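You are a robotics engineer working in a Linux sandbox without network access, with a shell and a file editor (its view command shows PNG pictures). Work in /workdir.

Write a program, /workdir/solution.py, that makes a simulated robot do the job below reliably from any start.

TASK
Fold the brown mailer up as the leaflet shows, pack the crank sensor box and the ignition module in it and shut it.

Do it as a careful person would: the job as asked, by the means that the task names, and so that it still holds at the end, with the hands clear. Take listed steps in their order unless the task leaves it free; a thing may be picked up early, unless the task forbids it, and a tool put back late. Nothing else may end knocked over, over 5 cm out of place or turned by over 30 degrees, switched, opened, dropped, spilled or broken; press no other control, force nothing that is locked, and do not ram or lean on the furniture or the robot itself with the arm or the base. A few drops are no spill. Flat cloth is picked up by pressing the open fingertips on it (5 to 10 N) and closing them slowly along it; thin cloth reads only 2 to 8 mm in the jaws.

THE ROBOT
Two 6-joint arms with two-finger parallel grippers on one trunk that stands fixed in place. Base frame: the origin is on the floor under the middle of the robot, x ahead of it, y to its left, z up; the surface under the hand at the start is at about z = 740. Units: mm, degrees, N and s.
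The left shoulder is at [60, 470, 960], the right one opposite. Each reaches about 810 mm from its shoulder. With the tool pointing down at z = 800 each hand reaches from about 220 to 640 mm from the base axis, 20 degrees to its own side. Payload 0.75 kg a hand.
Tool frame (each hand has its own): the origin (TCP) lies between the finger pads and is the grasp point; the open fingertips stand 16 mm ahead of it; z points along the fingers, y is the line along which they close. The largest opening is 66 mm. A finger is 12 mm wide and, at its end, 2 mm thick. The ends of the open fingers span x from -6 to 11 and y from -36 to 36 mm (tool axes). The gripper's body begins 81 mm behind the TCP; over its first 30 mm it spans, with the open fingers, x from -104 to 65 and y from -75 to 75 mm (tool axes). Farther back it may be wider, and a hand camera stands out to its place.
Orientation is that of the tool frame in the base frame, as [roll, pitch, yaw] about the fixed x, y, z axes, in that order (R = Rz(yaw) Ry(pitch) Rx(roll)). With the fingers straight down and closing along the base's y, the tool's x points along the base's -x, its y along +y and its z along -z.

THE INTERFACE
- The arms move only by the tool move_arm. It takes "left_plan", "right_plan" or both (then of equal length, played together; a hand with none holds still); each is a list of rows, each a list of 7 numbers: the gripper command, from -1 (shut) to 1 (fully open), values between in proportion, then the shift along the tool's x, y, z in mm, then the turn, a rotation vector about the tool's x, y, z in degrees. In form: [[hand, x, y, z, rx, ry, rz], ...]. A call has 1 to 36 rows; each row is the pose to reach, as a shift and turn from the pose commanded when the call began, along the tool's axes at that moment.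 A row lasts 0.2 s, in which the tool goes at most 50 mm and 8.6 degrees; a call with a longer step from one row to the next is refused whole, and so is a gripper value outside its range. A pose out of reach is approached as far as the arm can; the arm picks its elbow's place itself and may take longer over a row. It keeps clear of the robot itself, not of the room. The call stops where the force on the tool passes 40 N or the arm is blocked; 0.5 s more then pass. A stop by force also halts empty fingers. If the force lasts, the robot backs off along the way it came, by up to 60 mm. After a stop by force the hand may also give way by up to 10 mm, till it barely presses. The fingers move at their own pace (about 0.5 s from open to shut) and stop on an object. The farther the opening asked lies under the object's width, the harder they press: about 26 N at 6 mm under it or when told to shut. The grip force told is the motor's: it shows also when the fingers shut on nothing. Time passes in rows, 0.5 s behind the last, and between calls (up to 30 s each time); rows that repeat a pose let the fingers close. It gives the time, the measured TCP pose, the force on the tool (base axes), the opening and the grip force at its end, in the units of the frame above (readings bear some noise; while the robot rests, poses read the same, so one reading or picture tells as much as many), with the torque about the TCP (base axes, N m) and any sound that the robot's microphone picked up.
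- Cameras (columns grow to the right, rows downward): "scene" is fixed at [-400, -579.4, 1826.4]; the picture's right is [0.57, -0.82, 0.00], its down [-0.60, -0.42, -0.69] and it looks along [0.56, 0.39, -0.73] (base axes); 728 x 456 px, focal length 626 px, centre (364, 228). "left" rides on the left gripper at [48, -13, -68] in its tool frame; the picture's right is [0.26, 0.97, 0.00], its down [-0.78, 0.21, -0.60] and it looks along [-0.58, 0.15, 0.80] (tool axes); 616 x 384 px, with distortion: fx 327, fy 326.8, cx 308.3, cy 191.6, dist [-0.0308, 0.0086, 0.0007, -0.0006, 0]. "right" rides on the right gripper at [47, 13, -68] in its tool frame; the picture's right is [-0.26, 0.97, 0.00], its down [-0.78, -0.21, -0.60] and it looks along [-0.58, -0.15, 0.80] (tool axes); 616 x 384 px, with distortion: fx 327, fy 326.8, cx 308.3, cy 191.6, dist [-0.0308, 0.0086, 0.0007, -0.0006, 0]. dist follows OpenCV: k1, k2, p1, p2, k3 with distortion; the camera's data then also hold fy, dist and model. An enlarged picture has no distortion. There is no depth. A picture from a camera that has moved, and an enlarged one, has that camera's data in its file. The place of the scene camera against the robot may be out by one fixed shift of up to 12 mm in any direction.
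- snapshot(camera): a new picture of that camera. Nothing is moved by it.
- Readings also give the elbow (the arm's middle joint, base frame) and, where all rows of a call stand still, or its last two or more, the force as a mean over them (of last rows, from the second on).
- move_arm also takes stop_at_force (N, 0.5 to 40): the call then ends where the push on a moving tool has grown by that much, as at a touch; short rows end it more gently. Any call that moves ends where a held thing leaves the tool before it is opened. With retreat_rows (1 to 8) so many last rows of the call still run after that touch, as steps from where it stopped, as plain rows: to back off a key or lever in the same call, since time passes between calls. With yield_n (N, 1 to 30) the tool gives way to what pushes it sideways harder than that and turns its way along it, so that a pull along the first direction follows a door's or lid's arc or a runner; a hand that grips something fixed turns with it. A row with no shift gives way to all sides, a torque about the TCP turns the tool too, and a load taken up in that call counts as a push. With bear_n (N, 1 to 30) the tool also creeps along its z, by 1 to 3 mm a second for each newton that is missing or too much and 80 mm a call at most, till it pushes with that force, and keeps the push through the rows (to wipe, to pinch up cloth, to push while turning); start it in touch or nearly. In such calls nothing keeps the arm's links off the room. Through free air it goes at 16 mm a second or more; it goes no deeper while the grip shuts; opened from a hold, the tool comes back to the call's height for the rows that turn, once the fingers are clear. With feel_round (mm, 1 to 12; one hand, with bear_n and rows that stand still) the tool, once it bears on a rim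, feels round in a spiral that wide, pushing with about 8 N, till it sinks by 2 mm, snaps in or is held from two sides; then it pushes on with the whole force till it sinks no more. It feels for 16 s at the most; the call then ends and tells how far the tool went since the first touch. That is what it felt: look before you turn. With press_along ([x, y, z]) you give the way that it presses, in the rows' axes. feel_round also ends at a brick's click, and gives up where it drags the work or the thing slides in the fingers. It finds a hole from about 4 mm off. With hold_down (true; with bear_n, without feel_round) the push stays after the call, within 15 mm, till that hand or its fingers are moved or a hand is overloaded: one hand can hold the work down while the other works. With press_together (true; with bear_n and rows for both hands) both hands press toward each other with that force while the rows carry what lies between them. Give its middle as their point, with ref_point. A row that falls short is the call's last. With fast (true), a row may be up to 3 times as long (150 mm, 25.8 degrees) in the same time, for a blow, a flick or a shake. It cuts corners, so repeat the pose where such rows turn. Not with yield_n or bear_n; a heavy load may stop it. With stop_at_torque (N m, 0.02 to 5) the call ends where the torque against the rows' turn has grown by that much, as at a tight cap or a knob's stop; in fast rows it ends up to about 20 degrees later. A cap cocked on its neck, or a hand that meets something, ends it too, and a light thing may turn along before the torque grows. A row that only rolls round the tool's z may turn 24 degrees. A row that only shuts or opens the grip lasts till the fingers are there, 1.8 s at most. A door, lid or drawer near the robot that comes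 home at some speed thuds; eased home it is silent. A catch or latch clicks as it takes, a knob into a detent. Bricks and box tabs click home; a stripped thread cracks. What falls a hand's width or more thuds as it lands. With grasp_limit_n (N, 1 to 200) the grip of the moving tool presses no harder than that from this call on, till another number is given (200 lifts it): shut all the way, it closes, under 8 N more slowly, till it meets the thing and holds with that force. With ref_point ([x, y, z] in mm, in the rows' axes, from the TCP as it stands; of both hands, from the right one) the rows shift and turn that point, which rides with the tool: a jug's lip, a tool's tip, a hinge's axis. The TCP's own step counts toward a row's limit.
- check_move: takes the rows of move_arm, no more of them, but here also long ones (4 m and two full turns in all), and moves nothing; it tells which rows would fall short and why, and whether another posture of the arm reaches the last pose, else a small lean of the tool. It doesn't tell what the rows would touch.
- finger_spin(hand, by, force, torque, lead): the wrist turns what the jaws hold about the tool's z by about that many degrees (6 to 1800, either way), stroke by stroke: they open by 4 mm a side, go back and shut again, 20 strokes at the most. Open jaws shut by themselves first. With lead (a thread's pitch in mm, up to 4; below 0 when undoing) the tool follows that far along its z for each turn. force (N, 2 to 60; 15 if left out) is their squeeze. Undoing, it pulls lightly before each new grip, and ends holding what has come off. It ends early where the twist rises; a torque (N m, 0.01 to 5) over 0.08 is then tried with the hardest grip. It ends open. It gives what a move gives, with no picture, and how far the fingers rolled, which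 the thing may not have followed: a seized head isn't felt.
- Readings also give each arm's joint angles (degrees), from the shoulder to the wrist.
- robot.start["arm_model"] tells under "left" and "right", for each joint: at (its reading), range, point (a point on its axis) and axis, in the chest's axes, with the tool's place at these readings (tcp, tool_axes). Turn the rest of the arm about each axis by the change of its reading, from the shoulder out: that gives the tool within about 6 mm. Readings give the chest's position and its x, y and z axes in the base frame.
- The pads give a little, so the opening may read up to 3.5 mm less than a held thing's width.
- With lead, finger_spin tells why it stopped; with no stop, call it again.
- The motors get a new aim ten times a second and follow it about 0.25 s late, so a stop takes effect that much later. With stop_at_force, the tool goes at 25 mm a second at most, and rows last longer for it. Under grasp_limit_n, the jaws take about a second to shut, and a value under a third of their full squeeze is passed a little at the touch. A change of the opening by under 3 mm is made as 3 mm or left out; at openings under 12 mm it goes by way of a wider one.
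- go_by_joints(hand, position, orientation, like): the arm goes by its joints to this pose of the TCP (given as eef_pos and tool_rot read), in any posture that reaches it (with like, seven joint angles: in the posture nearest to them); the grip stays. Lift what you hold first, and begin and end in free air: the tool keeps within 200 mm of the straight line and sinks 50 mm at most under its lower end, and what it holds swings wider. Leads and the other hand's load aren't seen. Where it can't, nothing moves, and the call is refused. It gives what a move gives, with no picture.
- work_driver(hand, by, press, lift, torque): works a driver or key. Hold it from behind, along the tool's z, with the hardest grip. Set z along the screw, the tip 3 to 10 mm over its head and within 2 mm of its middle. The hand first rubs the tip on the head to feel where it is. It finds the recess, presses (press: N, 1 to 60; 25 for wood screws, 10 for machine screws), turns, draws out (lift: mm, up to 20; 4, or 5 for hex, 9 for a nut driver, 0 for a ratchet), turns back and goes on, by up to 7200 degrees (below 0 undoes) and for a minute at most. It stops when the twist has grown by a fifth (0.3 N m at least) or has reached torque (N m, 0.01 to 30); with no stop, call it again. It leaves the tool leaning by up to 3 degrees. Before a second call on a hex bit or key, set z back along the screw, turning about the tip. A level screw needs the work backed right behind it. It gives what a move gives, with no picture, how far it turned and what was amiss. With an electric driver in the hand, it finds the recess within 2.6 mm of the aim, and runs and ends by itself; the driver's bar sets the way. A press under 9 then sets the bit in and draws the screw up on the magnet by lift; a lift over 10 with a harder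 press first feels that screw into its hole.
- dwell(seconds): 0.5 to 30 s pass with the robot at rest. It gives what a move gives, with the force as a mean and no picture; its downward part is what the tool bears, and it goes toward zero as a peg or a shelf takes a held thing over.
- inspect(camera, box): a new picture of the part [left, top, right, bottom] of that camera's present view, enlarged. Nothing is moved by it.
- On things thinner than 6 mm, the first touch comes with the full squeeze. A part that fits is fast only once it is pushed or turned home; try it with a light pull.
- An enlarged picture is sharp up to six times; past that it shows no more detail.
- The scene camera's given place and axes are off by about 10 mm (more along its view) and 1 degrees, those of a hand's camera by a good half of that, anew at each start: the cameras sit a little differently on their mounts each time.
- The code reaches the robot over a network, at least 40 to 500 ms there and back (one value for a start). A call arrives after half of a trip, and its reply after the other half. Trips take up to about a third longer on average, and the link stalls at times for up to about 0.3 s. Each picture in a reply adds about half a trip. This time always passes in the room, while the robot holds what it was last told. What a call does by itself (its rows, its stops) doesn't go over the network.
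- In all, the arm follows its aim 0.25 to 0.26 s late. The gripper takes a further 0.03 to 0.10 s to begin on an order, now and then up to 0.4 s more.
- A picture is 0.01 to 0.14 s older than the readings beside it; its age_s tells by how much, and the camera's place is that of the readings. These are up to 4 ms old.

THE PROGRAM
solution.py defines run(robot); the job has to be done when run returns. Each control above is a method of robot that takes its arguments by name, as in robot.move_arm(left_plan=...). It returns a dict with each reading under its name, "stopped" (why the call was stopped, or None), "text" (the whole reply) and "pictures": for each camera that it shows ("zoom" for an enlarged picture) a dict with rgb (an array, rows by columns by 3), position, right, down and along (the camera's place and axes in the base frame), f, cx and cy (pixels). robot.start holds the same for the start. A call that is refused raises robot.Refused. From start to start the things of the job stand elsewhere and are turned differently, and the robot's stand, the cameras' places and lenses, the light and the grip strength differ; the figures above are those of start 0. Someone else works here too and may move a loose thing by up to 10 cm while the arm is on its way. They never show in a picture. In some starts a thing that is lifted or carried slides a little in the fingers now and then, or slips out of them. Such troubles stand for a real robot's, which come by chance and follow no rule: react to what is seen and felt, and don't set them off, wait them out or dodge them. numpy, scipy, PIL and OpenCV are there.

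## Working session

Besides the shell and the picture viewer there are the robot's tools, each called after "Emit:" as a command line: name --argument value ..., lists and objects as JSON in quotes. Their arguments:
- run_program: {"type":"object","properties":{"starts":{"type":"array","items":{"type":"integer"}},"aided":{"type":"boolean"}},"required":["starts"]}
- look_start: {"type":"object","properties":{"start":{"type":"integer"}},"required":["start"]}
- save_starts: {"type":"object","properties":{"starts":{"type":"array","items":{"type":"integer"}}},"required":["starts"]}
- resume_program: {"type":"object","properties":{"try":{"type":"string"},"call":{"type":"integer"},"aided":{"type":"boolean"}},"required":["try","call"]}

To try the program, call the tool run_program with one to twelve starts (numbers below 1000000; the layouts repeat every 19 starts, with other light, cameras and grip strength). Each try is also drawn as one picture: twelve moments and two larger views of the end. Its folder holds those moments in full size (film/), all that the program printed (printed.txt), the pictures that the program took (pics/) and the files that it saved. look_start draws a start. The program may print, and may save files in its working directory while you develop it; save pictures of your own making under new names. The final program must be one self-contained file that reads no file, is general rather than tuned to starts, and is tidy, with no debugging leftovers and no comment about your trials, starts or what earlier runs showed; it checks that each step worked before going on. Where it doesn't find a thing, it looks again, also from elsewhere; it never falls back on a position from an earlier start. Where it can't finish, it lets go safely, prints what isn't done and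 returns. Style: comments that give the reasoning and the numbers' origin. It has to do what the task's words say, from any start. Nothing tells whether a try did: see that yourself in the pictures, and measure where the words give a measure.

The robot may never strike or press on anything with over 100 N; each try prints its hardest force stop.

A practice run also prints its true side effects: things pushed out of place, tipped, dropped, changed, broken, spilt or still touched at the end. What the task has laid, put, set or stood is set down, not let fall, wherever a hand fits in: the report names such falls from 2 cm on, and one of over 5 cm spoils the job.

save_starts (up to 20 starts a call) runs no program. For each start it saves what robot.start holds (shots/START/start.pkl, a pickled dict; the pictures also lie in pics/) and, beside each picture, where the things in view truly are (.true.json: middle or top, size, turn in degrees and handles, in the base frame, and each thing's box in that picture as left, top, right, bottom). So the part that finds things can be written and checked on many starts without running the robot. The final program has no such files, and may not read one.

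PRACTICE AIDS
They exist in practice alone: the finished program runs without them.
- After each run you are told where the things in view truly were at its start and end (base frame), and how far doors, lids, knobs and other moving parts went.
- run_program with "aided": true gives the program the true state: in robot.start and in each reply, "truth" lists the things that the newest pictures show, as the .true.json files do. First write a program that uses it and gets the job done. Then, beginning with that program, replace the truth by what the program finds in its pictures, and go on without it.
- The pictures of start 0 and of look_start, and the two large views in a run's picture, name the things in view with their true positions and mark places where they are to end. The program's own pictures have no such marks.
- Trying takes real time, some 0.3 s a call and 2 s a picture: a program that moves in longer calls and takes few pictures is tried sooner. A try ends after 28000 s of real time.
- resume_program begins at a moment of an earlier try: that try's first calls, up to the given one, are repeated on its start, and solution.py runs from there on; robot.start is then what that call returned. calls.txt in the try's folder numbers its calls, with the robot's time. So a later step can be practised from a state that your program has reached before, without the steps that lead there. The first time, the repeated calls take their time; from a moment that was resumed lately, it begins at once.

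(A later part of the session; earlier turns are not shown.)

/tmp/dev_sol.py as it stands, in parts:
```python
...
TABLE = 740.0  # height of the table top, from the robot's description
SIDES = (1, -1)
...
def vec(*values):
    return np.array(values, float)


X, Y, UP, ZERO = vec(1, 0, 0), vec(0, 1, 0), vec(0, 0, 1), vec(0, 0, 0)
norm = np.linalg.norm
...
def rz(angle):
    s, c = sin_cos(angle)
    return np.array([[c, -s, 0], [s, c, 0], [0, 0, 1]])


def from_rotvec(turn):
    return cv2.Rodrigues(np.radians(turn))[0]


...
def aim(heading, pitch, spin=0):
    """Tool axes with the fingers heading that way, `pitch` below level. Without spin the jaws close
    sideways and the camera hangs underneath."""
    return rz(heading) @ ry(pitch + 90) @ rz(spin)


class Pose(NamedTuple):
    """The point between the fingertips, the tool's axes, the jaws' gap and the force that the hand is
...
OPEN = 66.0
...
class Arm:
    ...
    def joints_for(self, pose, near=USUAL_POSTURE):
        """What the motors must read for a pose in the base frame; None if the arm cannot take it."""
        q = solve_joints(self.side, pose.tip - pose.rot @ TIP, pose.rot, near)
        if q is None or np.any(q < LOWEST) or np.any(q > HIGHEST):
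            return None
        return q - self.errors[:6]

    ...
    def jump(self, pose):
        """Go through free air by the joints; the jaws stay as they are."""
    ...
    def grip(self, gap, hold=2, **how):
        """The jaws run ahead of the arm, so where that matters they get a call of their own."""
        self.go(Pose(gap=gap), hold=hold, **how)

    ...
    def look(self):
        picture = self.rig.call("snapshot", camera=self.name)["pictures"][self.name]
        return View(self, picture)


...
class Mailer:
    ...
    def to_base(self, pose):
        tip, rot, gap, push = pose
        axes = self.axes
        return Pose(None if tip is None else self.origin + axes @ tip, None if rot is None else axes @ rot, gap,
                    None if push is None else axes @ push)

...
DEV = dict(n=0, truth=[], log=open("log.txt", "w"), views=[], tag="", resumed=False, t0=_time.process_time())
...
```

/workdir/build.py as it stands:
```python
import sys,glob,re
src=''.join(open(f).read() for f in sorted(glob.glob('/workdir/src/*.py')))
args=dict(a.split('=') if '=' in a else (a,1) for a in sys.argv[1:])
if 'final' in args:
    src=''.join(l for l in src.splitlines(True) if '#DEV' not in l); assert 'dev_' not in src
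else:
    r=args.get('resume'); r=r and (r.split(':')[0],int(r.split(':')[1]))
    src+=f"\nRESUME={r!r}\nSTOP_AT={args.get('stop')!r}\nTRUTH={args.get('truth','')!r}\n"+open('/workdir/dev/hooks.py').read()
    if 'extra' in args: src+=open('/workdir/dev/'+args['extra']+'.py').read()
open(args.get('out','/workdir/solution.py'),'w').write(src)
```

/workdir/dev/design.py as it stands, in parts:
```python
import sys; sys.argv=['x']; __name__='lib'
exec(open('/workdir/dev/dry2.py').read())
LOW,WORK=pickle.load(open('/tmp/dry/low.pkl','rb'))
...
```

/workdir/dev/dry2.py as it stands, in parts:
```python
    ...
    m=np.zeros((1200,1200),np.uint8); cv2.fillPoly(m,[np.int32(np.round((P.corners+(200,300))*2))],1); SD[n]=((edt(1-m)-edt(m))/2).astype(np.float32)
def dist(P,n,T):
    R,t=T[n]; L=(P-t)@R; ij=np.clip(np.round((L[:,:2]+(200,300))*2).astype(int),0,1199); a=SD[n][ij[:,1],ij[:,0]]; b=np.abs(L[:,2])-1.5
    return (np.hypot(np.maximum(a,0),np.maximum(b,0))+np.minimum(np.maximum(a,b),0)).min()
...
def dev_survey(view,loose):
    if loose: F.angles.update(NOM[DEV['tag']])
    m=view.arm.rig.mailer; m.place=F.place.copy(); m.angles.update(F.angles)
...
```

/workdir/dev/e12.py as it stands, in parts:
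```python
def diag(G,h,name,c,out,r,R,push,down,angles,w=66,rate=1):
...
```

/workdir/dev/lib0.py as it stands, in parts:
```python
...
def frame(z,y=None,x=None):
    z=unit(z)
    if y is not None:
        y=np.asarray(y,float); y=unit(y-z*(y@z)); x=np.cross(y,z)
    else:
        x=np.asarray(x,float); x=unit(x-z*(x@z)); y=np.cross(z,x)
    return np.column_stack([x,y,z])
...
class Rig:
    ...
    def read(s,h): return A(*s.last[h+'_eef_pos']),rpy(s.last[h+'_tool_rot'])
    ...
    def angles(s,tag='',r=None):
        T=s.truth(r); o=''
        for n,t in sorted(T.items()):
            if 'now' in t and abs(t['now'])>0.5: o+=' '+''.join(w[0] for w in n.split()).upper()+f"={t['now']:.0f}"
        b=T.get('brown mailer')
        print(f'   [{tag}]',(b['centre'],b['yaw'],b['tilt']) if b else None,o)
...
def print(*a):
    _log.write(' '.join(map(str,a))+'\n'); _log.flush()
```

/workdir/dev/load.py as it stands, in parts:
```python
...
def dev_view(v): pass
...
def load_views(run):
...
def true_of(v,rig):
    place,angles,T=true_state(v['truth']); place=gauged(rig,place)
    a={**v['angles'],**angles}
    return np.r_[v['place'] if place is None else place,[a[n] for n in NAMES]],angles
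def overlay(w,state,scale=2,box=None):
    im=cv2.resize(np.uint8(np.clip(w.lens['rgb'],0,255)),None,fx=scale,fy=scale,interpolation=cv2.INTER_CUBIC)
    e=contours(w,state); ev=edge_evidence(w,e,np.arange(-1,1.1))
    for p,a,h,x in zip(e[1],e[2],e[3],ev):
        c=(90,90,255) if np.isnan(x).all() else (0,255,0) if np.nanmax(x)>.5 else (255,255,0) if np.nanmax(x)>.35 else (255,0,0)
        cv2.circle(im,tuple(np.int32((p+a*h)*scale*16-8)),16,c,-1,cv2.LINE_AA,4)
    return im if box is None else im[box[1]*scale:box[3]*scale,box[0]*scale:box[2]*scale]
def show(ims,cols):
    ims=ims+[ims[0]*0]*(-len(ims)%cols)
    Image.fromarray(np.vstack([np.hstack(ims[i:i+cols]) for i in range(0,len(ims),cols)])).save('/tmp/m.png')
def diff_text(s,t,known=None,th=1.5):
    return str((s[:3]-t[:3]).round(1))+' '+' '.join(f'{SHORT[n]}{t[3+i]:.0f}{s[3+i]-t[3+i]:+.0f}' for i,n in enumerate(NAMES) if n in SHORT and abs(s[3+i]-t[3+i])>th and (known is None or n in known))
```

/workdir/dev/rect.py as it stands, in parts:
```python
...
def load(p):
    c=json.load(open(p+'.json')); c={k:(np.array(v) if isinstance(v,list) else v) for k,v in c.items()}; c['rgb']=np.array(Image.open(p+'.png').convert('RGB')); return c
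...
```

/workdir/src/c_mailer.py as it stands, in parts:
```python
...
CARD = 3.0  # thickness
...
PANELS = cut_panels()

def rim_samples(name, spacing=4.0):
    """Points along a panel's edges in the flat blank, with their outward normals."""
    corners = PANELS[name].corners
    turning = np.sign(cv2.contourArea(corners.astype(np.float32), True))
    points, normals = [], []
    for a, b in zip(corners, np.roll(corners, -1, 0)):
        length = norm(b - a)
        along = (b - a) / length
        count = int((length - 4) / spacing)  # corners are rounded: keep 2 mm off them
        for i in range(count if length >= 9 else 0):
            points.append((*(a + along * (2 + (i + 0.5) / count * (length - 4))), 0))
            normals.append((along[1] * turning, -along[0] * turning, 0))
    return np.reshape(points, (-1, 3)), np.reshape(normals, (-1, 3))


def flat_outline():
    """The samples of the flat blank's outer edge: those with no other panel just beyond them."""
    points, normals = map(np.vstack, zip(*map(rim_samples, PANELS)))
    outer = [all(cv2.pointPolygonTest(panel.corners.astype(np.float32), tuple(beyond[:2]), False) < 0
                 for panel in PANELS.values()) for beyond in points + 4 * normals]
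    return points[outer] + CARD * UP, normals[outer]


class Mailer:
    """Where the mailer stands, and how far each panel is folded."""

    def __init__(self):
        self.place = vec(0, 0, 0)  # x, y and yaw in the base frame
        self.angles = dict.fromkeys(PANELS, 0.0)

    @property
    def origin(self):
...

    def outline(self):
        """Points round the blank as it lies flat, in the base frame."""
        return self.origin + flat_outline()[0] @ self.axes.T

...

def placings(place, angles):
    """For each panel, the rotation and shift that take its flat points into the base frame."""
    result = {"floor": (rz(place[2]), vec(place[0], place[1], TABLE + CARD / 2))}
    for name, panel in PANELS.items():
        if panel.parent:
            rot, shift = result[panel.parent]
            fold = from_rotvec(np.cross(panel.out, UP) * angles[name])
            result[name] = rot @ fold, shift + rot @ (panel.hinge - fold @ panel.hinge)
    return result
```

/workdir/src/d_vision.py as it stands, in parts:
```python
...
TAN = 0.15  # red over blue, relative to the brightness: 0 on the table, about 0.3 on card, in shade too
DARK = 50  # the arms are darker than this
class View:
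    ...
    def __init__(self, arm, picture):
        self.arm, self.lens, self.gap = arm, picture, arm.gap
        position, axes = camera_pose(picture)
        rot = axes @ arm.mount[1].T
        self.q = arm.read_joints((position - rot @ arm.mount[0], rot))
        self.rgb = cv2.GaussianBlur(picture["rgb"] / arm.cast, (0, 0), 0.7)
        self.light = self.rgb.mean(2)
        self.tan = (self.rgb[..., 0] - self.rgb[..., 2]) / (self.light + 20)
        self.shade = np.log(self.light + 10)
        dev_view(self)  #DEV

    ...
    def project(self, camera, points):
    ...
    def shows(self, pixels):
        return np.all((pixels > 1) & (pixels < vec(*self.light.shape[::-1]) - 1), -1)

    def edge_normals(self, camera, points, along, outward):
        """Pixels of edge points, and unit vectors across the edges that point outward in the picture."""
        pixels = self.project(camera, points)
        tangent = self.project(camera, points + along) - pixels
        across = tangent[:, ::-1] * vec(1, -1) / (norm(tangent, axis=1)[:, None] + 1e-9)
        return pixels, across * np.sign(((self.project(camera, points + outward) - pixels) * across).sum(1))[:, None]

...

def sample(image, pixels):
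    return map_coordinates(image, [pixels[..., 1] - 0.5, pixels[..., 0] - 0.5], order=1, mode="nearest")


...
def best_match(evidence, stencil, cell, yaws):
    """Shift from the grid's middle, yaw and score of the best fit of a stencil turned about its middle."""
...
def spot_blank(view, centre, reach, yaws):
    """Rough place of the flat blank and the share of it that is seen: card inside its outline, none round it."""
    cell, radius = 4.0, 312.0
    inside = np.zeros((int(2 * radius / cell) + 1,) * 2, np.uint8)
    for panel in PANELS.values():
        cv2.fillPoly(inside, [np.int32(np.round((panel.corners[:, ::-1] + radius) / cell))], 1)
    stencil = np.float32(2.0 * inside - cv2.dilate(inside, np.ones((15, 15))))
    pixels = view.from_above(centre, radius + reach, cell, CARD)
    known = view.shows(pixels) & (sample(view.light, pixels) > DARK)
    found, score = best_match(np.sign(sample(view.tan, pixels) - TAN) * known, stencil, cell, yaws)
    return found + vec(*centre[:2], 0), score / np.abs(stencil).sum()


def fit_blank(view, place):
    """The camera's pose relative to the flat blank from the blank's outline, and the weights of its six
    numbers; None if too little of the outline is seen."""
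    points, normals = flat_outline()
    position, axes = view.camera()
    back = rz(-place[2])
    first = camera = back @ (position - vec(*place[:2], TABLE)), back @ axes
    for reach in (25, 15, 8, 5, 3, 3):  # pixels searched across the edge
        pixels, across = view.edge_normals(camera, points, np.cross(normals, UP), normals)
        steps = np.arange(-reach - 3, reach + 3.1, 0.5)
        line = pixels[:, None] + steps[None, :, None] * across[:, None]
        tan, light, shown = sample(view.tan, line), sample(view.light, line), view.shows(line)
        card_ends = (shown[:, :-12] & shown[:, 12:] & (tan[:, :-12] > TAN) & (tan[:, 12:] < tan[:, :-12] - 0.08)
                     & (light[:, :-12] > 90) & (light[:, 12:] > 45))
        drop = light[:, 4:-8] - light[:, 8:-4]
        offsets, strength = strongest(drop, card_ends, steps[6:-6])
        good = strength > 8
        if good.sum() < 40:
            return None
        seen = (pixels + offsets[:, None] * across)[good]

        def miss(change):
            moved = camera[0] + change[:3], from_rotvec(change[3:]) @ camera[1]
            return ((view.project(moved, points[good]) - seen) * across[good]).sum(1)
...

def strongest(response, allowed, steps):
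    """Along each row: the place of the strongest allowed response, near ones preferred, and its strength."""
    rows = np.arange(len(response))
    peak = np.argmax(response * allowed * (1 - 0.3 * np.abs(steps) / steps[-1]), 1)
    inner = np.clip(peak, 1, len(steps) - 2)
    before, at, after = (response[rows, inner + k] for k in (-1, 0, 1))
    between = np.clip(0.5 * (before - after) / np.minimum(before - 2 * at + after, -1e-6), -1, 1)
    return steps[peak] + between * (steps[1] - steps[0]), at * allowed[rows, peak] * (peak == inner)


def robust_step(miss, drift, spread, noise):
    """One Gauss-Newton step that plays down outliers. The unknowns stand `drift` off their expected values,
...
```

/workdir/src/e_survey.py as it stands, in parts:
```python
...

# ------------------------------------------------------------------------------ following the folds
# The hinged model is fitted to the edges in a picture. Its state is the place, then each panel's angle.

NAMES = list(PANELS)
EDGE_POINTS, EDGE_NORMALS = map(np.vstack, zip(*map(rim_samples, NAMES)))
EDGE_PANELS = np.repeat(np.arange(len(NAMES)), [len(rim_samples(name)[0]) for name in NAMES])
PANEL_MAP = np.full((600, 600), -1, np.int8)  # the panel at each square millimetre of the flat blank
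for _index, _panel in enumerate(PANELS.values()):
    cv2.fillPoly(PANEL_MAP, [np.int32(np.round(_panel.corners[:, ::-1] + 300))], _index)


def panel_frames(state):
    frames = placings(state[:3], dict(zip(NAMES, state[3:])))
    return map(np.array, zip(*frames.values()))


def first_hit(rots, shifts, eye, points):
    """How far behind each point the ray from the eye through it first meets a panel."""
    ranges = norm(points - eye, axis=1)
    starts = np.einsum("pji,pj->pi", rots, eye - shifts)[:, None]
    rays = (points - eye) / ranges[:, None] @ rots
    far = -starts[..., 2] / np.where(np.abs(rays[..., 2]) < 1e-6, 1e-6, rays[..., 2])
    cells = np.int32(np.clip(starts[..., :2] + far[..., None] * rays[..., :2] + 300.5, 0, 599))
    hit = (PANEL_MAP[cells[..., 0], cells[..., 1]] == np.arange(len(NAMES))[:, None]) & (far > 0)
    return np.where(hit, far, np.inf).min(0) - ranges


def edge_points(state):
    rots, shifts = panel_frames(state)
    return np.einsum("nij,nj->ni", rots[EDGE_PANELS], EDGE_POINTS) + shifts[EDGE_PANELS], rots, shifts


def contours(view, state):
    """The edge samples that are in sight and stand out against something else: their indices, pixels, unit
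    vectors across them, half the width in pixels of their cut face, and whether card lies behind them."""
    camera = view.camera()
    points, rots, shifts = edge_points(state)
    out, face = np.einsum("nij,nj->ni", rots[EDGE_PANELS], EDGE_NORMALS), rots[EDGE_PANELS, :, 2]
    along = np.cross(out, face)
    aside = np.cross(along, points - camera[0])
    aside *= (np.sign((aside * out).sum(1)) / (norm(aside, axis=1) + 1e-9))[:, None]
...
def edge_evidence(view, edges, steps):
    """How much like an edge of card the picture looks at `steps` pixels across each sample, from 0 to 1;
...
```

View /tmp/m.png

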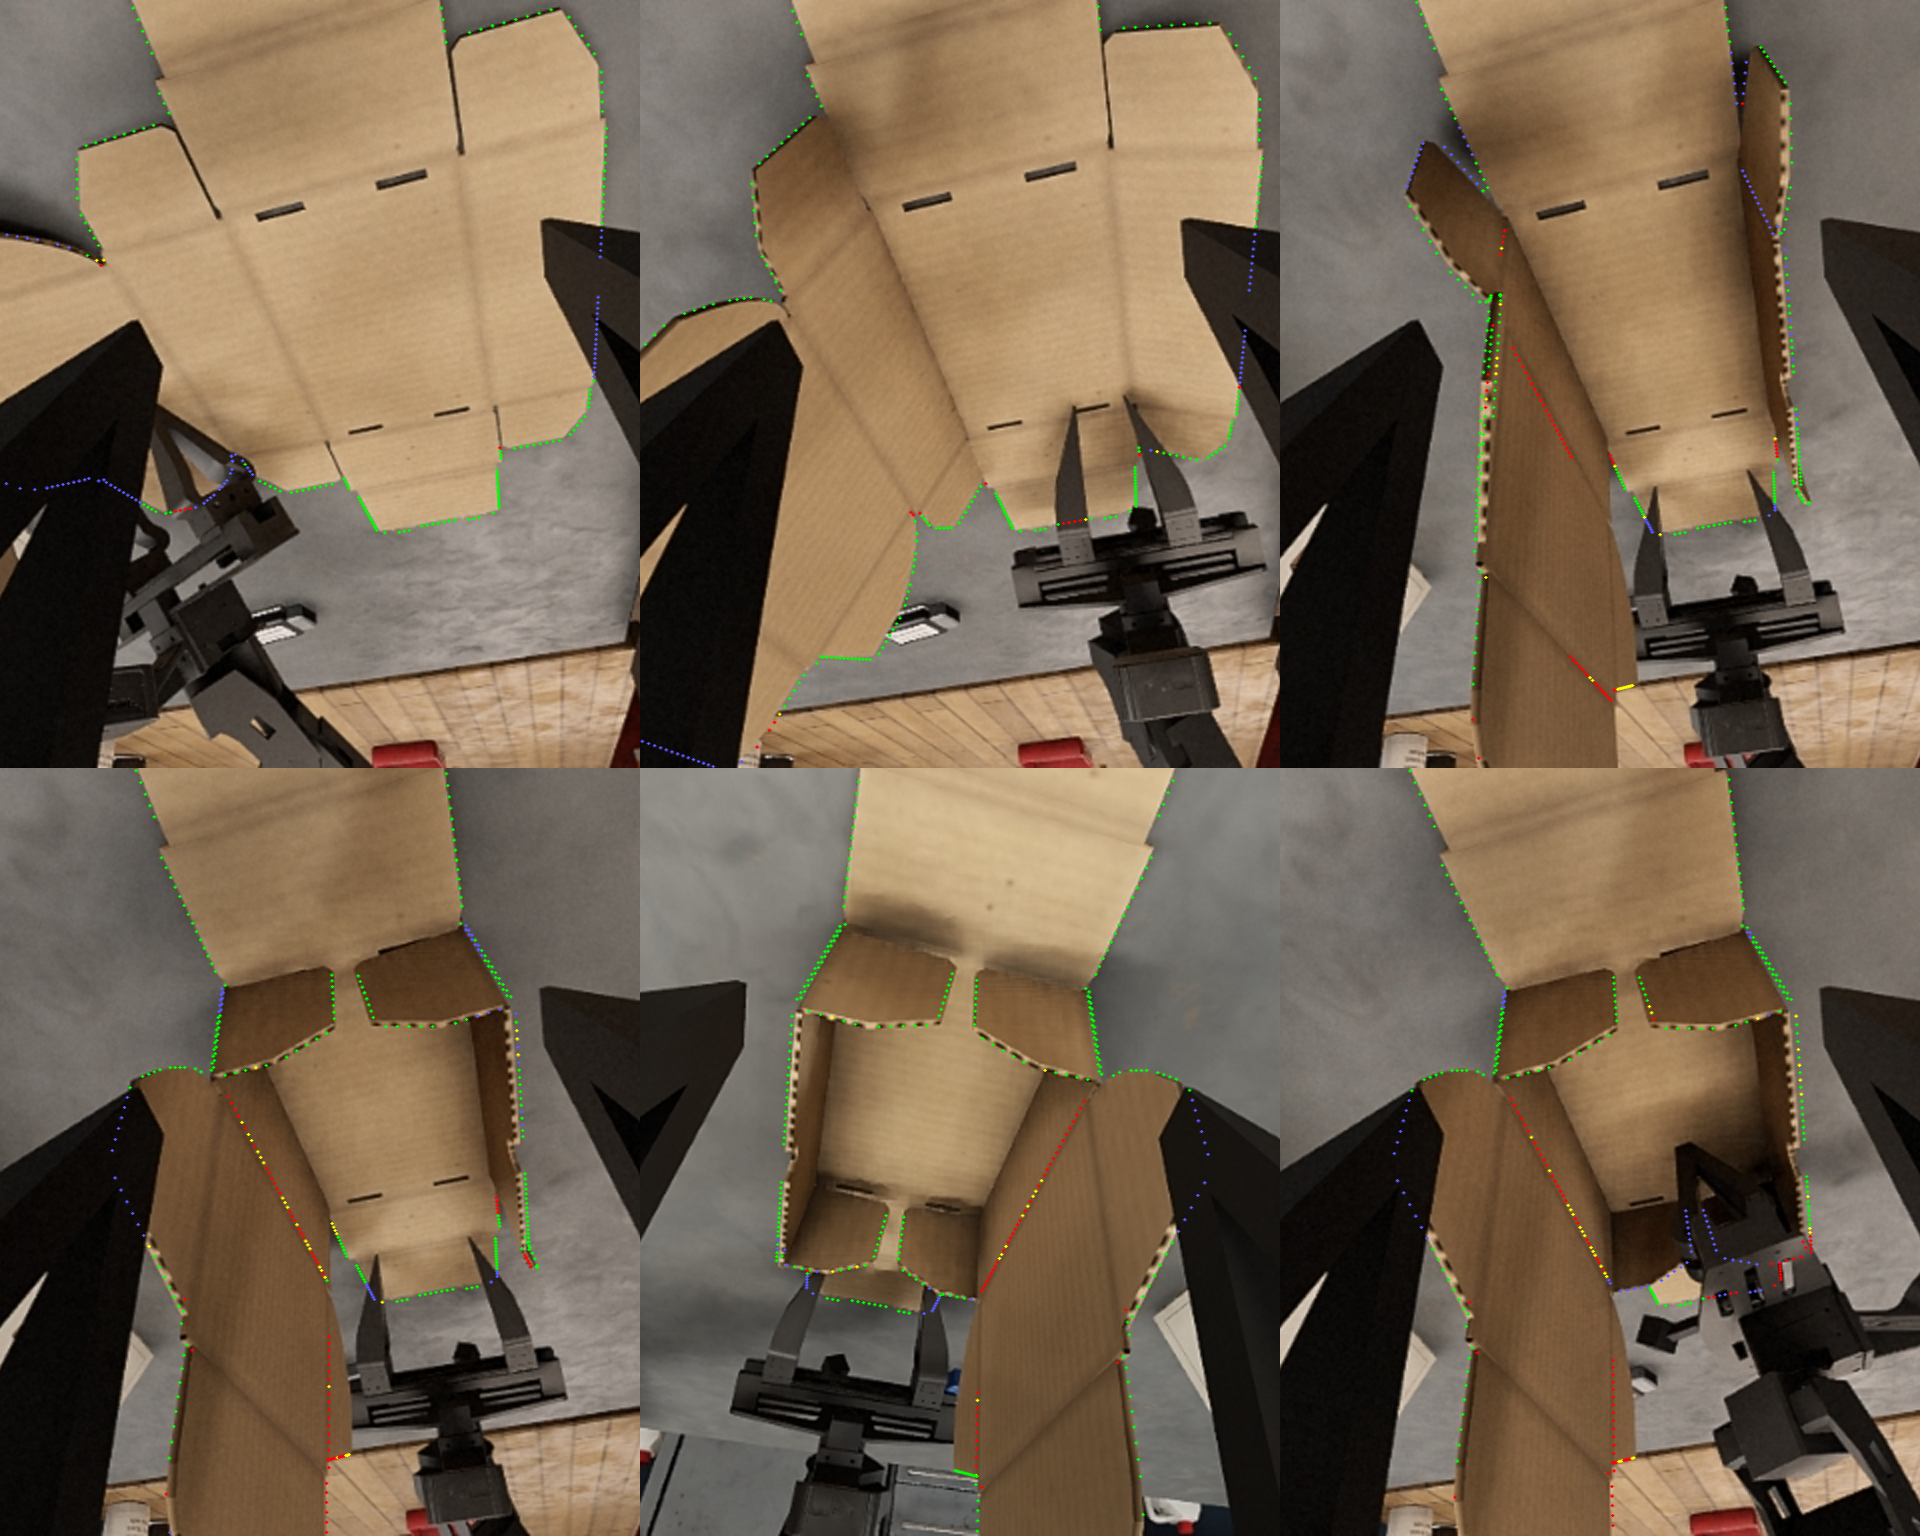

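```bash
cd /workdir; python3 - <<'E'
p='src/e_survey.py'; s=open(p).read()
i=s.index('# ------------------------------------------------------------------------------ following the folds')
s=s[:i]+'''# ------------------------------------------------------------------------------ following the folds
# The hinged model is fitted to the edges in a picture. Its state is the place, then each panel's angle.

def panel_frames(state):
    """For each panel, the rotation and shift that take its flat points into the base frame."""
    frames = {"floor": (rz(state[2]), vec(*state[:2], TABLE + CARD / 2))}
    for (name, panel), angle in zip(PANELS.items(), state[3:]):
        if panel.parent:
            rot, shift = frames[panel.parent]
            fold = from_rotvec(vec(panel.out[1], -panel.out[0], 0) * angle)
            frames[name] = rot @ fold, shift + rot @ (panel.hinge - fold @ panel.hinge)
    return map(np.array, zip(*frames.values()))


def edge_points(state):
    rots, shifts = panel_frames(state)
    return np.einsum("nij,nj->ni", rots[EDGES.panels], EDGES.points) + shifts[EDGES.panels]


def first_hit(state, eye, points):
    """How far behind each point the ray from the eye through it first meets a panel."""
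    rots, shifts = panel_frames(state)
    ranges = norm(points - eye, axis=1)
    starts = np.einsum("pji,pj->pi", rots, eye - shifts)[:, None]
    rays = (points - eye) / ranges[:, None] @ rots
    far = -starts[..., 2] / np.where(np.abs(rays[..., 2]) < 1e-6, 1e-6, rays[..., 2])
    hit = panel_at(starts[..., :2] + far[..., None] * rays[..., :2]) == np.arange(len(PANELS))[:, None]
    return np.where(hit & (far > 0), far, np.inf).min(0) - ranges


class Contours:
    """The samples of the panels' edges that face a camera and stand out against something farther away."""

    def __init__(self, view, state):
        self.view, camera = view, view.camera()
        points, rots = edge_points(state), next(panel_frames(state))[EDGES.panels]
        out, face, rays = np.einsum("nij,nj->ni", rots, EDGES.normals), rots[..., 2], points - camera[0]
        along = np.cross(out, face)
        aside = np.cross(along, rays)
        aside *= (np.sign((aside * out).sum(1)) / (norm(aside, axis=1) + 1e-9))[:, None]
        behind = first_hit(state, camera[0], points + 3.5 * aside)
        keep = ((first_hit(state, camera[0], points - 2 * aside) > -8) & (behind > 10) & (rays @ camera[1][:, 2] > 30)
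                & ((EDGES.creases < 0) | (np.abs(state[3:][EDGES.creases]) > 45)))
        self.indices, self.points, self.aside = np.flatnonzero(keep), points[keep], aside[keep]
        self.on_card = np.isfinite(behind[keep])
        self.pixels, self.across = view.edge_normals(camera, self.points, along[keep], self.aside)
        # The card's two faces end this many pixels off its middle plane; a cut that is turned away shows one.
        ends = view.project(camera, self.points + CARD / 2 * face[keep])
        self.outer = np.abs(((ends - self.pixels) * self.across).sum(1))
        self.inner = self.outer * np.sign((out * rays).sum(1))[keep]

    def evidence(self, steps):
        """How much the picture looks like an edge of card at `steps` pixels across each sample, from 0 to 1;
        -0.5 where the card is missing, and NaN where an arm hides it."""
        view = self.view

        def at(offsets):
            return self.pixels[:, None] + (steps + offsets[:, None])[..., None] * self.across[:, None]

        def contrast(offsets):
            before, after = at(offsets - 0.8), at(offsets + 0.8)
            shade, tan = (sample(image, before) - sample(image, after) for image in (view.shade, view.tan))
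            return np.hypot(shade, 2 * tan)

        strength = (contrast(self.inner) + contrast(self.outer)) / 2
        inside, outside = sample(view.card, at(self.inner - 2.2)), sample(view.card, at(self.outer + 2.2))
        likeness = strength / (strength + 0.15) * np.where((outside > 0) == self.on_card[:, None], 1, 0.6)
        return np.where((inside == 0) | (outside == 0), np.nan, np.where(inside > 0, likeness, -0.5))


def agreement(view, state, slack=1):
    """What the samples in sight say for a state, with edges allowed `slack` pixels off, and their number."""
    evidence = Contours(view, state).evidence(np.arange(-slack, slack + 0.1))
    clear = ~np.isnan(evidence).all(1)
    return (np.nanmax(evidence[clear], 1) - 0.35).sum(), clear.sum()


def scan_place(view, state, reach, turn):
    """The state with the place that best has card just inside its silhouette and none just outside."""
    edges = Contours(view, state)
    probes = np.vstack([edges.points - 5 * edges.aside, (edges.points + 5 * edges.aside)[~edges.on_card]])[::2]
    signs = np.r_[np.ones(len(edges.points)), -np.ones((~edges.on_card).sum())][::2]
    middle, offsets = vec(*state[:2], 0), np.arange(-reach, reach + 1, 6)
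    shifts = np.array([(x, y, 0) for x in offsets for y in offsets])
    best = (-np.inf,)
    for yaw in np.arange(-turn, turn + 1, 4):
        turned = middle + (probes - middle) @ rz(yaw).T
        scores = sample(view.card, view.project(view.camera(), turned + shifts[:, None])) @ signs
        best = max(best, (scores.max(), *shifts[scores.argmax(), :2], yaw))
    return np.r_[state[:3] + best[1:], state[3:]]


def scan_angle(view, state, index, angles):
    options = [np.r_[state[:index], angle, state[index + 1:]] for angle in angles]
    return max(options, key=lambda option: agreement(view, option, 2)[0] - 0.02 * abs(option[index] - state[index]))


def refine(view, state, spread):
    """Pull the model onto the edges near it; `spread` tells how far each number of the state may be off."""
    camera, first = view.camera(), state
    for reach in (6, 4, 2.5, 2):  # pixels searched across the edge
        edges, steps = Contours(view, state), np.arange(-reach, reach + 0.1, 0.5)
        offsets, strength = strongest(np.nan_to_num(edges.evidence(steps)), steps)
        good = strength > 0.4
        across = edges.across[good]
        seen = edges.pixels[good] + offsets[good, None] * across

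        def miss(change):
            return ((view.project(camera, edge_points(state + change)[edges.indices[good]]) - seen) * across).sum(1)

        for _ in range(2):
            state = state + robust_step(miss, state - first, spread, max(0.8, reach / 3))[0]
    return state


def fit_mailer(view, hoped):
    """The state that the picture shows, and how well it does so. `hoped` gives the angles of the panels
    that were worked on if all went well; the others have stayed nearly as they were."""
    mailer = view.arm.rig.mailer
    before, after = mailer.state(), mailer.state(hoped)
    loose = [3 + list(PANELS).index(name) for name in hoped]
    spread = np.r_[6, 6, 2, np.where(before[3:] == 0, 0.01, 2)]  # an untouched panel lies flat
    spread[loose] = 5

    def fit_from(state):
        state = refine(view, state, np.where(spread == 5, 0.01, spread))
        for index in loose:
            low, high = sorted((before[index], after[index]))
            state = scan_angle(view, state, index, np.arange(low - 16, high + 17, 4))
        state = refine(view, state, spread)
        return *agreement(view, state), state

    starts = [after, before] if hoped else [before]
    best = max(map(fit_from, starts), key=lambda fit: fit[0])
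    if best[0] < 0.2 * best[1] + 5:  # poor: it may have been moved, by up to 10 cm
        best = max(best, *(fit_from(scan_place(view, state, 114, 32)) for state in starts), key=lambda fit: fit[0])
    return best[2], best[0] / (best[1] + 25)


def lookout(arm):
    """Where a free hand waits: clear of the lid and the other hand, with the whole mailer in view."""
    return Pose(vec(-10, arm.side * 180, 180), aim(-90 * arm.side, 78))


def survey(arm, loose=()):
    """Measure the mailer's place and angles; the `loose` panels may have moved far."""
    arm.jump(lookout(arm))
    arm.grip(OPEN, hold=1)
    view = arm.look()
    dev_survey(view, loose)  #DEV
'''
open(p,'w').write(s)
p='src/d_vision.py'; s=open(p).read()
s=s.replace('''        dev_view(self)''','''        arms = (self.light < DARK) & (self.tan < 0.35)
        self.card = np.where(arms, 0.0, np.sign(self.tan - TAN))  # 1 on card, -1 off it, 0 where that is hidden
        dev_view(self)''')
s=s.replace('''order=1, mode="nearest")''','''order=1)''').replace('''def sample(image, pixels):
''','''def sample(image, pixels):
    """The image's values between its pixels; 0 outside it."""
''')
s=s.replace('''    known = view.shows(pixels) & (sample(view.light, pixels) > DARK)
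    found, score = best_match(np.sign(sample(view.tan, pixels) - TAN) * known, stencil, cell, yaws)
''','''    found, score = best_match(sample(view.card, pixels), stencil, cell, yaws)
''')
s=s.replace("strongest(drop, card_ends, steps[6:-6])","strongest(drop, steps[6:-6], card_ends)").replace("def strongest(response, allowed, steps):","def strongest(response, steps, allowed=True):")
s=s.replace("    rows = np.arange(len(response))\n","    rows, allowed = np.arange(len(response)), np.broadcast_to(allowed, response.shape)\n")
s=s.replace("    points, normals = flat_outline()\n","    points, normals = OUTLINE\n")
open(p,'w').write(s)
p='src/c_mailer.py'; s=open(p).read()
i=s.index('def rim_samples'); j=s.index('class Mailer:')
s=s[:i]+'''def map_panels():
    cells = np.full((600, 600), -1, np.int8)
    for index, panel in enumerate(PANELS.values()):
        cv2.fillPoly(cells, [np.int32(np.round(panel.corners[:, ::-1] + 300))], index)
    return cells


PANEL_MAP = map_panels()


def panel_at(points):
    """The number of the panel at each point of the flat blank; -1 beside it."""
    cells = np.int32(np.clip(points + 300.5, 0, 599))
    return PANEL_MAP[cells[..., 0], cells[..., 1]]


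class Edges(NamedTuple):
    """Samples along all panels' edges in the flat blank."""
    points: np.ndarray
    normals: np.ndarray  # outward
    panels: np.ndarray
    creases: np.ndarray  # the panel whose crease a sample lies on; -1 on a cut


def sample_edges(spacing=4.0):
    names, samples = list(PANELS), []
    for index, (name, panel) in enumerate(PANELS.items()):
        turning = np.sign(cv2.contourArea(panel.corners.astype(np.float32), True))
        for a, b in zip(panel.corners, np.roll(panel.corners, -1, 0)):
            length = norm(b - a)
            along = vec(*(b - a), 0) / length
            normal, count = turning * np.cross(along, UP), int((length - 4) / spacing)
            for i in range(count):  # corners are rounded: keep 2 mm off them
                point = vec(*a, 0) + along * (2 + (i + 0.5) / count * (length - 4))
                beyond = int(panel_at(point + 3 * normal))
                joined = beyond >= 0 and (names[beyond] == panel.parent or PANELS[names[beyond]].parent == name)
                samples.append((point, normal, index, max(index, beyond) if joined else -1))
    return Edges(*map(np.array, zip(*samples)))


EDGES = sample_edges()
ON_OUTLINE = panel_at(EDGES.points + 4 * EDGES.normals) < 0
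OUTLINE = EDGES.points[ON_OUTLINE] + CARD * UP, EDGES.normals[ON_OUTLINE]


'''+s[j:]
s=s.replace("flat_outline()[0]","OUTLINE[0]")
s=s[:s.index('\n\ndef placings')]
s=s.replace('''    def outline(self):''','''    def state(self, changed=()):
        """The place and all angles in one vector, with some angles changed."""
        return vec(*self.place, *{**self.angles, **dict(changed)}.values())

    def outline(self):''')
open(p,'w').write(s)
p='dev/load.py'; s=open(p).read()
s=s.replace("e=contours(w,state); ev=edge_evidence(w,e,np.arange(-1,1.1))","e=Contours(w,state); ev=e.evidence(np.arange(-1,1.1))").replace("zip(e[1],e[2],e[3],ev)","zip(e.pixels,e.across,e.outer,ev)").replace("CAST={}","CAST={}; NAMES=list(PANELS)")
open(p,'w').write(s)
p='dev/dry2.py'; s=open(p).read()
s=s.replace("def dist(P,n,T):","def placings(place,angles): return dict(zip(PANELS,zip(*panel_frames(np.r_[place,[angles[n] for n in PANELS]]))))\ndef dist(P,n,T):")
open(p,'w').write(s)
E
cat > /tmp/t1.py <<'E'
exec(open('/workdir/dev/load.py').read())
import time
V=load_views('052'); ims=[]
NOM={('wing',-1):19,'front':24,'back':50}
rng=np.random.default_rng(0)
for i,v in enumerate(V):
    if v.get('kind')!='survey': continue
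    w=v['make'](); t,known=true_of(v,w.arm.rig); t0=time.time()
    hoped={n:t[3+NAMES.index(n)]+rng.normal()*7 for n in v['loose']}
    if len(sys.argv)>1: w.arm.rig.mailer.place+=rng.uniform(-1,1,3)*vec(1,1,.25)*float(sys.argv[1])
    s,q=fit_mailer(w,hoped); t1=time.time()
    print(i,v['tag'][-18:],np.round(agreement(w,t,1)),np.round(agreement(w,s,1)),round(q,2),diff_text(s,t),round(t1-t0,1))
E
python3 /tmp/t1.py; python3 /tmp/t1.py 70
```

```text
22 k crank sensor box [ 81. 231.] [ 81. 231.] 0.32 [ 0.7 -0.1  0.2]  0.2
23 slide [ 76. 209.] [ 77. 209.] 0.33 [ 0.3 -0.3 -0.1]  1.1
24 slide [ 82. 228.] [ 84. 230.] 0.33 [0.6 0.  0.1]  0.2
25 lift the wing [ 67. 230.] [ 68. 228.] 0.27 [ 0.4 -1.3  0.2]  0.2
26 lift the wing [ 61. 231.] [ 64. 228.] 0.25 [ 0.4 -1.6  0.3]  0.4
27 ase the front wall [ 58. 220.] [ 60. 220.] 0.25 [ 0.3 -0.8  0.1]  0.2
28 ase the front wall [ 72. 236.] [ 74. 233.] 0.28 [ 0.1 -1.2  0.3] FW25+2 TF0+2 LBE0+2 LLW0+2 LWT-0+2 0.5
29 aise the back wall [ 69. 234.] [ 71. 234.] 0.28 [ 0.3 -1.4  0.2] FW25+2 TF0+2 LBE0+2 LLW0+2 0.2
30 aise the back wall [ 62. 217.] [ 65. 220.] 0.26 [ 0.8 -1.4  0. ] FW25+2 0.6
31 aise the back wall [ 72. 220.] [ 77. 219.] 0.32 [ 0.9  1.6 -0.4] FW25+3 0.2
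32 slide [ 44. 234.] [ 86. 239.] 0.33 [0.1 0.2 0.1] FW25+2 BW56-3 1.1
33 fold the back wall [ 66. 216.] [ 66. 216.] 0.27 [ 0.  -1.6  0.2] FW25+3 L1-2 0.2
34 fold the back wall [ 60. 201.] [ 63. 205.] 0.27 [-0.  -0.9 -0.2] FW25+2 L1+2 LBE-19+7 0.6
35 old the front wall [ 64. 224.] [ 69. 223.] 0.28 [ 0.7 -0.1  0. ] LFE-12+2 LLW0+2 0.6
36 flatten the wing [ 60. 216.] [ 67. 218.] 0.28 [ 0.3 -1.2 -0. ] LFE-12+3 LLW0+2 0.4
37 he right front ear [ 76. 249.] [ 80. 254.] 0.29 [ 0.2 -1.  -0.2] L1-2 LLW0+2 0.6
38 the right back ear [ 67. 278.] [ 94. 295.] 0.29 [ 0.8 -1.3  0.3] L1-3 LLW0+2 0.6
39 the left front ear [ 62. 216.] [ 78. 217.] 0.32 [0.6 0.7 0.2]  0.1
40 the left front ear [ 72. 247.] [ 80. 249.] 0.29 [ 0.5  0.5 -0.1] L1-2 RBE90-2 0.6
41  the left back ear [ 85. 267.] [ 92. 266.] 0.32 [1.3 0.5 0.1] LBE90+2 RBE90-2 0.6
42 url the right side [ 52. 253.] [ 59. 256.] 0.21 [ 0.7 -1.5 -0.1] L-1-2 0.2
43 url the right side [ 50. 253.] [ 61. 254.] 0.22 [ 0.6 -1.3  0.1] ROW-0+4 RWT1-3 RIW0+6 0.5
44 url the right side [ 46. 253.] [ 61. 254.] 0.22 [ 0.6 -1.3  0.1] L-0-2 ROW-0+8 RWT1+3 RIW0+2 0.5
45 url the right side [ 44. 256.] [ 61. 257.] 0.22 [ 0.6 -1.2  0.1] ROW-0+10 RWT1+4 RIW0+4 0.5
22 k crank sensor box [ 81. 231.] [ 81. 231.] 0.32 [ 0.7 -0.1  0.2]  1.0
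23 slide [ 76. 209.] [ 77. 209.] 0.33 [ 0.3 -0.3 -0.1]  1.0
24 slide [ 82. 228.] [ 84. 230.] 0.33 [0.6 0.  0.1]  1.0
25 lift the wing [ 67. 230.] [ 68. 228.] 0.27 [ 0.4 -1.3  0.2]  1.0
26 lift the wing [ 61. 231.] [ 64. 228.] 0.25 [ 0.4 -1.6  0.3]  2.1
27 ase the front wall [ 58. 220.] [ 60. 220.] 0.25 [ 0.3 -0.8  0.1]  1.0
28 ase the front wall [ 72. 236.] [ 74. 233.] 0.28 [ 0.1 -1.2  0.3] FW25+3 TF0+2 LBE0+2 LLW0+2 LWT-0+2 2.5
29 aise the back wall [ 69. 234.] [ 71. 234.] 0.28 [ 0.3 -1.4  0.2] FW25+2 TF0+2 LBE0+2 LLW0+2 1.0
30 aise the back wall [ 62. 217.] [ 65. 219.] 0.27 [ 0.7 -1.2 -0. ] FW25+2 LBE0+2 LLW0+4 2.6
31 aise the back wall [ 72. 220.] [ 77. 219.] 0.32 [ 0.9  1.6 -0.4] FW25+3 1.0
32 slide [ 44. 234.] [ 86. 239.] 0.33 [0.1 0.2 0.1] FW25+2 BW56-3 1.0
33 fold the back wall [ 66. 216.] [ 66. 216.] 0.27 [ 0.1 -1.6  0.2] FW25+3 L1-2 1.0
34 fold the back wall [ 60. 201.] [ 62. 205.] 0.27 [ 0.  -0.8 -0.2] LBE-19+6 2.8
35 old the front wall [ 64. 224.] [-19. 241.] -0.07 [-14.5   1.1  -0.7] FW88+16 L1+3 LFE-12-5 RFE-12+7 RLW23-3 2.4
36 flatten the wing [ 60. 216.] [ 65. 218.] 0.27 [ 0.3 -2.1  0. ] BW89+2 L1-3 LFE-12+2 LLW0+2 RFE-12-2 2.3
37 he right front ear [ 76. 249.] [ 81. 257.] 0.29 [ 0.2 -0.9 -0.2]  2.5
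38 the right back ear [ 67. 278.] [ 90. 281.] 0.29 [ 0.8 -1.7  0.4] L1-3 2.6
39 the left front ear [ 62. 216.] [ 79. 216.] 0.33 [0.9 0.6 0.4] L1-2 RBE90-2 0.9
40 the left front ear [ 72. 247.] [ 80. 250.] 0.29 [ 0.3  0.5 -0.1] L1-2 2.8
41  the left back ear [ 85. 267.] [ 99. 282.] 0.32 [1.2 0.  0. ] LBE90+2 LLW0-2 LWT0-2 RLW0+2 2.9
42 url the right side [ 52. 253.] [ 64. 264.] 0.22 [ 0.5 -1.7  0. ] L-1-2 1.1
43 url the right side [ 50. 253.] [ 60. 255.] 0.22 [ 0.5 -1.6  0.2] L-0-2 ROW-0+4 RWT1-2 RIW0-5 2.6
44 url the right side [ 46. 253.] [ 62. 256.] 0.22 [ 0.6 -1.4  0.1] L-0-2 ROW-0+8 RWT1+8 2.6
45 url the right side [ 44. 256.] [ 64. 266.] 0.22 [ 0.5 -1.3  0.1] ROW-0+11 RWT1+3 RIW0+3 2.5
```

```bash
cd /workdir; cat > /tmp/t2.py <<'E'
exec(open('/workdir/dev/load.py').read())
V=load_views('052')
def st(**k): pass
base={'front':87,'back':88,**{(w+' ear',s):89 for w in('front','back') for s in SIDES}}
def states(s):
    rolled=lambda s:{('outer',s):90,('top',s):85,('inner',s):95}
    b2={**base,**rolled(1),**rolled(-1)}
    return {'wing':({('wing',s):19},[('wing',s)]),'front':({'front':24},['front']),'walls':({'front':87,'back':88},['front','back',('wing',s)]),'ears':(base,[('front ear',s),('back ear',s),'front','back']),
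     'curl':({**base,('outer',s):4,('top',s):4,('inner',s):4},[('outer',s),('top',s),('inner',s)]),'raise':({**base,('outer',s):52,('top',s):18,('inner',s):15},[('outer',s),('top',s),('inner',s)]),
     'roll':({**base,**rolled(s)},[('outer',s),('top',s),('inner',s)]),'tuck':({**b2,'tuck':64},['lid','tuck']),'wings':({**b2,'tuck':64,('wing',1):87,('wing',-1):87},['lid',('wing',s),('wing',-s)]),
     'shut':({**b2,'tuck':88,'lid':90,('wing',1):90,('wing',-1):90},['lid'])}
ims=[]
for tip,pitch,head in (((-10,180,180),78,-90),((-10,215,215),76,-90),((-10,210,210),82,-90),((-30,200,220),82,-80),((0,200,220),80,-90)):
  print(tip,pitch,head)
  for s,iv in((-1,19),(1,16)):
    w=V[iv]['make'](); mask=cv2.dilate(np.uint8(w.light<75),np.ones((5,5))); mask[:100]=0; mask[:,235:385]=0
    m=w.arm.rig.mailer; m.place=vec(400,0,0); w.q=w.arm.joints_for(m.to_base(Pose(vec(tip[0],s*tip[1],tip[2]),aim(head*s,pitch)))); cam=w.camera(); o=[]
    for k,(ang,names) in states(s).items():
        x=np.r_[m.place,[ang.get(n,0) for n in NAMES]]; e=Contours(w,x); ok=w.shows(e.pixels)&(sample(mask*1.,e.pixels)<.5)
        idx=[0,1,2]+[3+NAMES.index(n) for n in NAMES if n in names or ang.get(n)]
        J=np.column_stack([((w.project(cam,edge_points(x+.01*np.eye(20)[i])[e.indices[ok]])-e.pixels[ok])*e.across[ok]).sum(1)/.01 for i in idx])
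        sp=np.array([6,6,2]+[20 if NAMES[i-3] in names else 2 for i in idx[3:]])
        C=np.sqrt(np.diag(np.linalg.inv(J.T@J/9+np.diag(sp**-2.))))
        o.append(f"{k}:{C[1]:.1f}|"+','.join(f'{C[idx.index(3+NAMES.index(n))]:.1f}' for n in names))
        if s<0 and k in('curl','raise','wings'):
            im=np.full((384,616,3),200,np.uint8); im[mask>0]=60
            for p in e.pixels: cv2.circle(im,tuple(np.int32(p)),1,(255,0,0),-1)
            ims.append(im[::2,::2] if 0 else cv2.resize(im,None,fx=.6,fy=.6,interpolation=cv2.INTER_AREA))
    print('  ',' '.join(o))
show(ims,3)
E
python3 /tmp/t2.py
```

```text
(-10, 180, 180) 78 -90
   wing:0.5|1.3 front:0.5|1.9 walls:0.6|0.5,0.2,2.1 ears:0.5|2.2,1.9,0.5,0.2 curl:0.5|2.7,14.4,17.2 raise:0.6|1.8,12.2,12.1 roll:0.3|1.4,15.6,19.8 tuck:0.3|1.4,1.2 wings:0.3|1.0,1.4,4.0 shut:0.4|0.7
   wing:0.4|1.3 front:0.5|1.9 walls:0.6|0.5,0.2,1.9 ears:0.5|2.1,1.9,0.5,0.2 curl:0.5|2.6,14.3,17.2 raise:0.6|2.0,12.7,12.1 roll:0.3|1.3,15.3,19.8 tuck:0.3|1.4,1.2 wings:0.3|0.9,1.3,3.9 shut:0.4|0.7
(-10, 215, 215) 76 -90
   wing:0.5|1.3 front:0.6|2.0 walls:0.7|0.6,0.2,0.9 ears:0.6|2.6,2.4,0.6,0.2 curl:0.5|3.3,14.3,15.7 raise:0.8|1.6,12.4,13.4 roll:0.4|1.6,17.1,19.9 tuck:0.4|1.3,1.1 wings:0.4|1.0,1.7,4.5 shut:0.4|0.8
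   wing:0.5|1.3 front:0.6|2.0 walls:0.7|0.6,0.2,0.9 ears:0.6|2.5,2.3,0.6,0.2 curl:0.5|3.2,14.2,15.6 raise:0.7|1.5,12.3,13.3 roll:0.4|1.6,17.0,19.9 tuck:0.4|1.3,1.1 wings:0.4|1.0,1.7,4.4 shut:0.4|0.8
(-10, 210, 210) 82 -90
   wing:0.5|1.3 front:0.6|2.1 walls:0.7|0.6,0.2,0.9 ears:0.6|2.5,2.3,0.5,0.2 curl:0.5|3.1,14.1,14.8 raise:0.6|1.8,12.5,13.1 roll:0.4|1.5,17.2,19.9 tuck:0.4|1.3,1.0 wings:0.4|1.0,1.6,4.0 shut:0.4|0.8
   wing:0.5|1.5 front:0.6|2.1 walls:0.7|0.6,0.2,0.9 ears:0.6|2.4,2.2,0.6,0.2 curl:0.5|3.0,14.1,14.8 raise:0.6|1.7,12.4,13.0 roll:0.4|1.5,17.4,19.9 tuck:0.4|1.3,1.0 wings:0.4|1.0,1.5,3.9 shut:0.4|0.8
(-30, 200, 220) 82 -80
   wing:0.5|1.4 front:0.5|1.9 walls:0.6|0.5,0.2,1.0 ears:0.5|2.3,1.9,0.5,0.2 curl:0.5|2.8,13.9,14.2 raise:0.5|2.9,14.9,13.1 roll:0.4|1.3,17.3,20.0 tuck:0.4|1.6,1.2 wings:0.4|1.1,1.4,3.3 shut:0.4|1.0
   wing:0.5|1.4 front:0.5|1.8 walls:0.6|0.5,0.2,1.0 ears:0.5|2.3,1.9,0.5,0.2 curl:0.5|2.8,13.8,14.2 raise:0.5|2.8,14.8,13.0 roll:0.4|1.3,17.2,20.0 tuck:0.4|1.6,1.2 wings:0.4|1.1,1.3,3.3 shut:0.4|1.0
(0, 200, 220) 80 -90
   wing:0.5|1.3 front:0.5|2.2 walls:0.7|0.6,0.2,0.9 ears:0.5|2.3,2.3,0.5,0.1 curl:0.5|3.5,15.0,16.7 raise:0.6|1.8,12.5,13.0 roll:0.4|1.4,17.5,19.8 tuck:0.4|1.3,1.0 wings:0.4|0.9,1.5,4.0 shut:0.4|0.9
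   wing:0.5|1.4 front:0.5|2.2 walls:0.6|0.6,0.2,0.8 ears:0.5|2.3,2.2,0.5,0.1 curl:0.5|3.4,14.9,16.6 raise:0.5|1.9,12.6,12.8 roll:0.4|1.4,17.3,19.8 tuck:0.4|1.3,1.0 wings:0.4|0.9,1.5,3.9 shut:0.4|0.9
```

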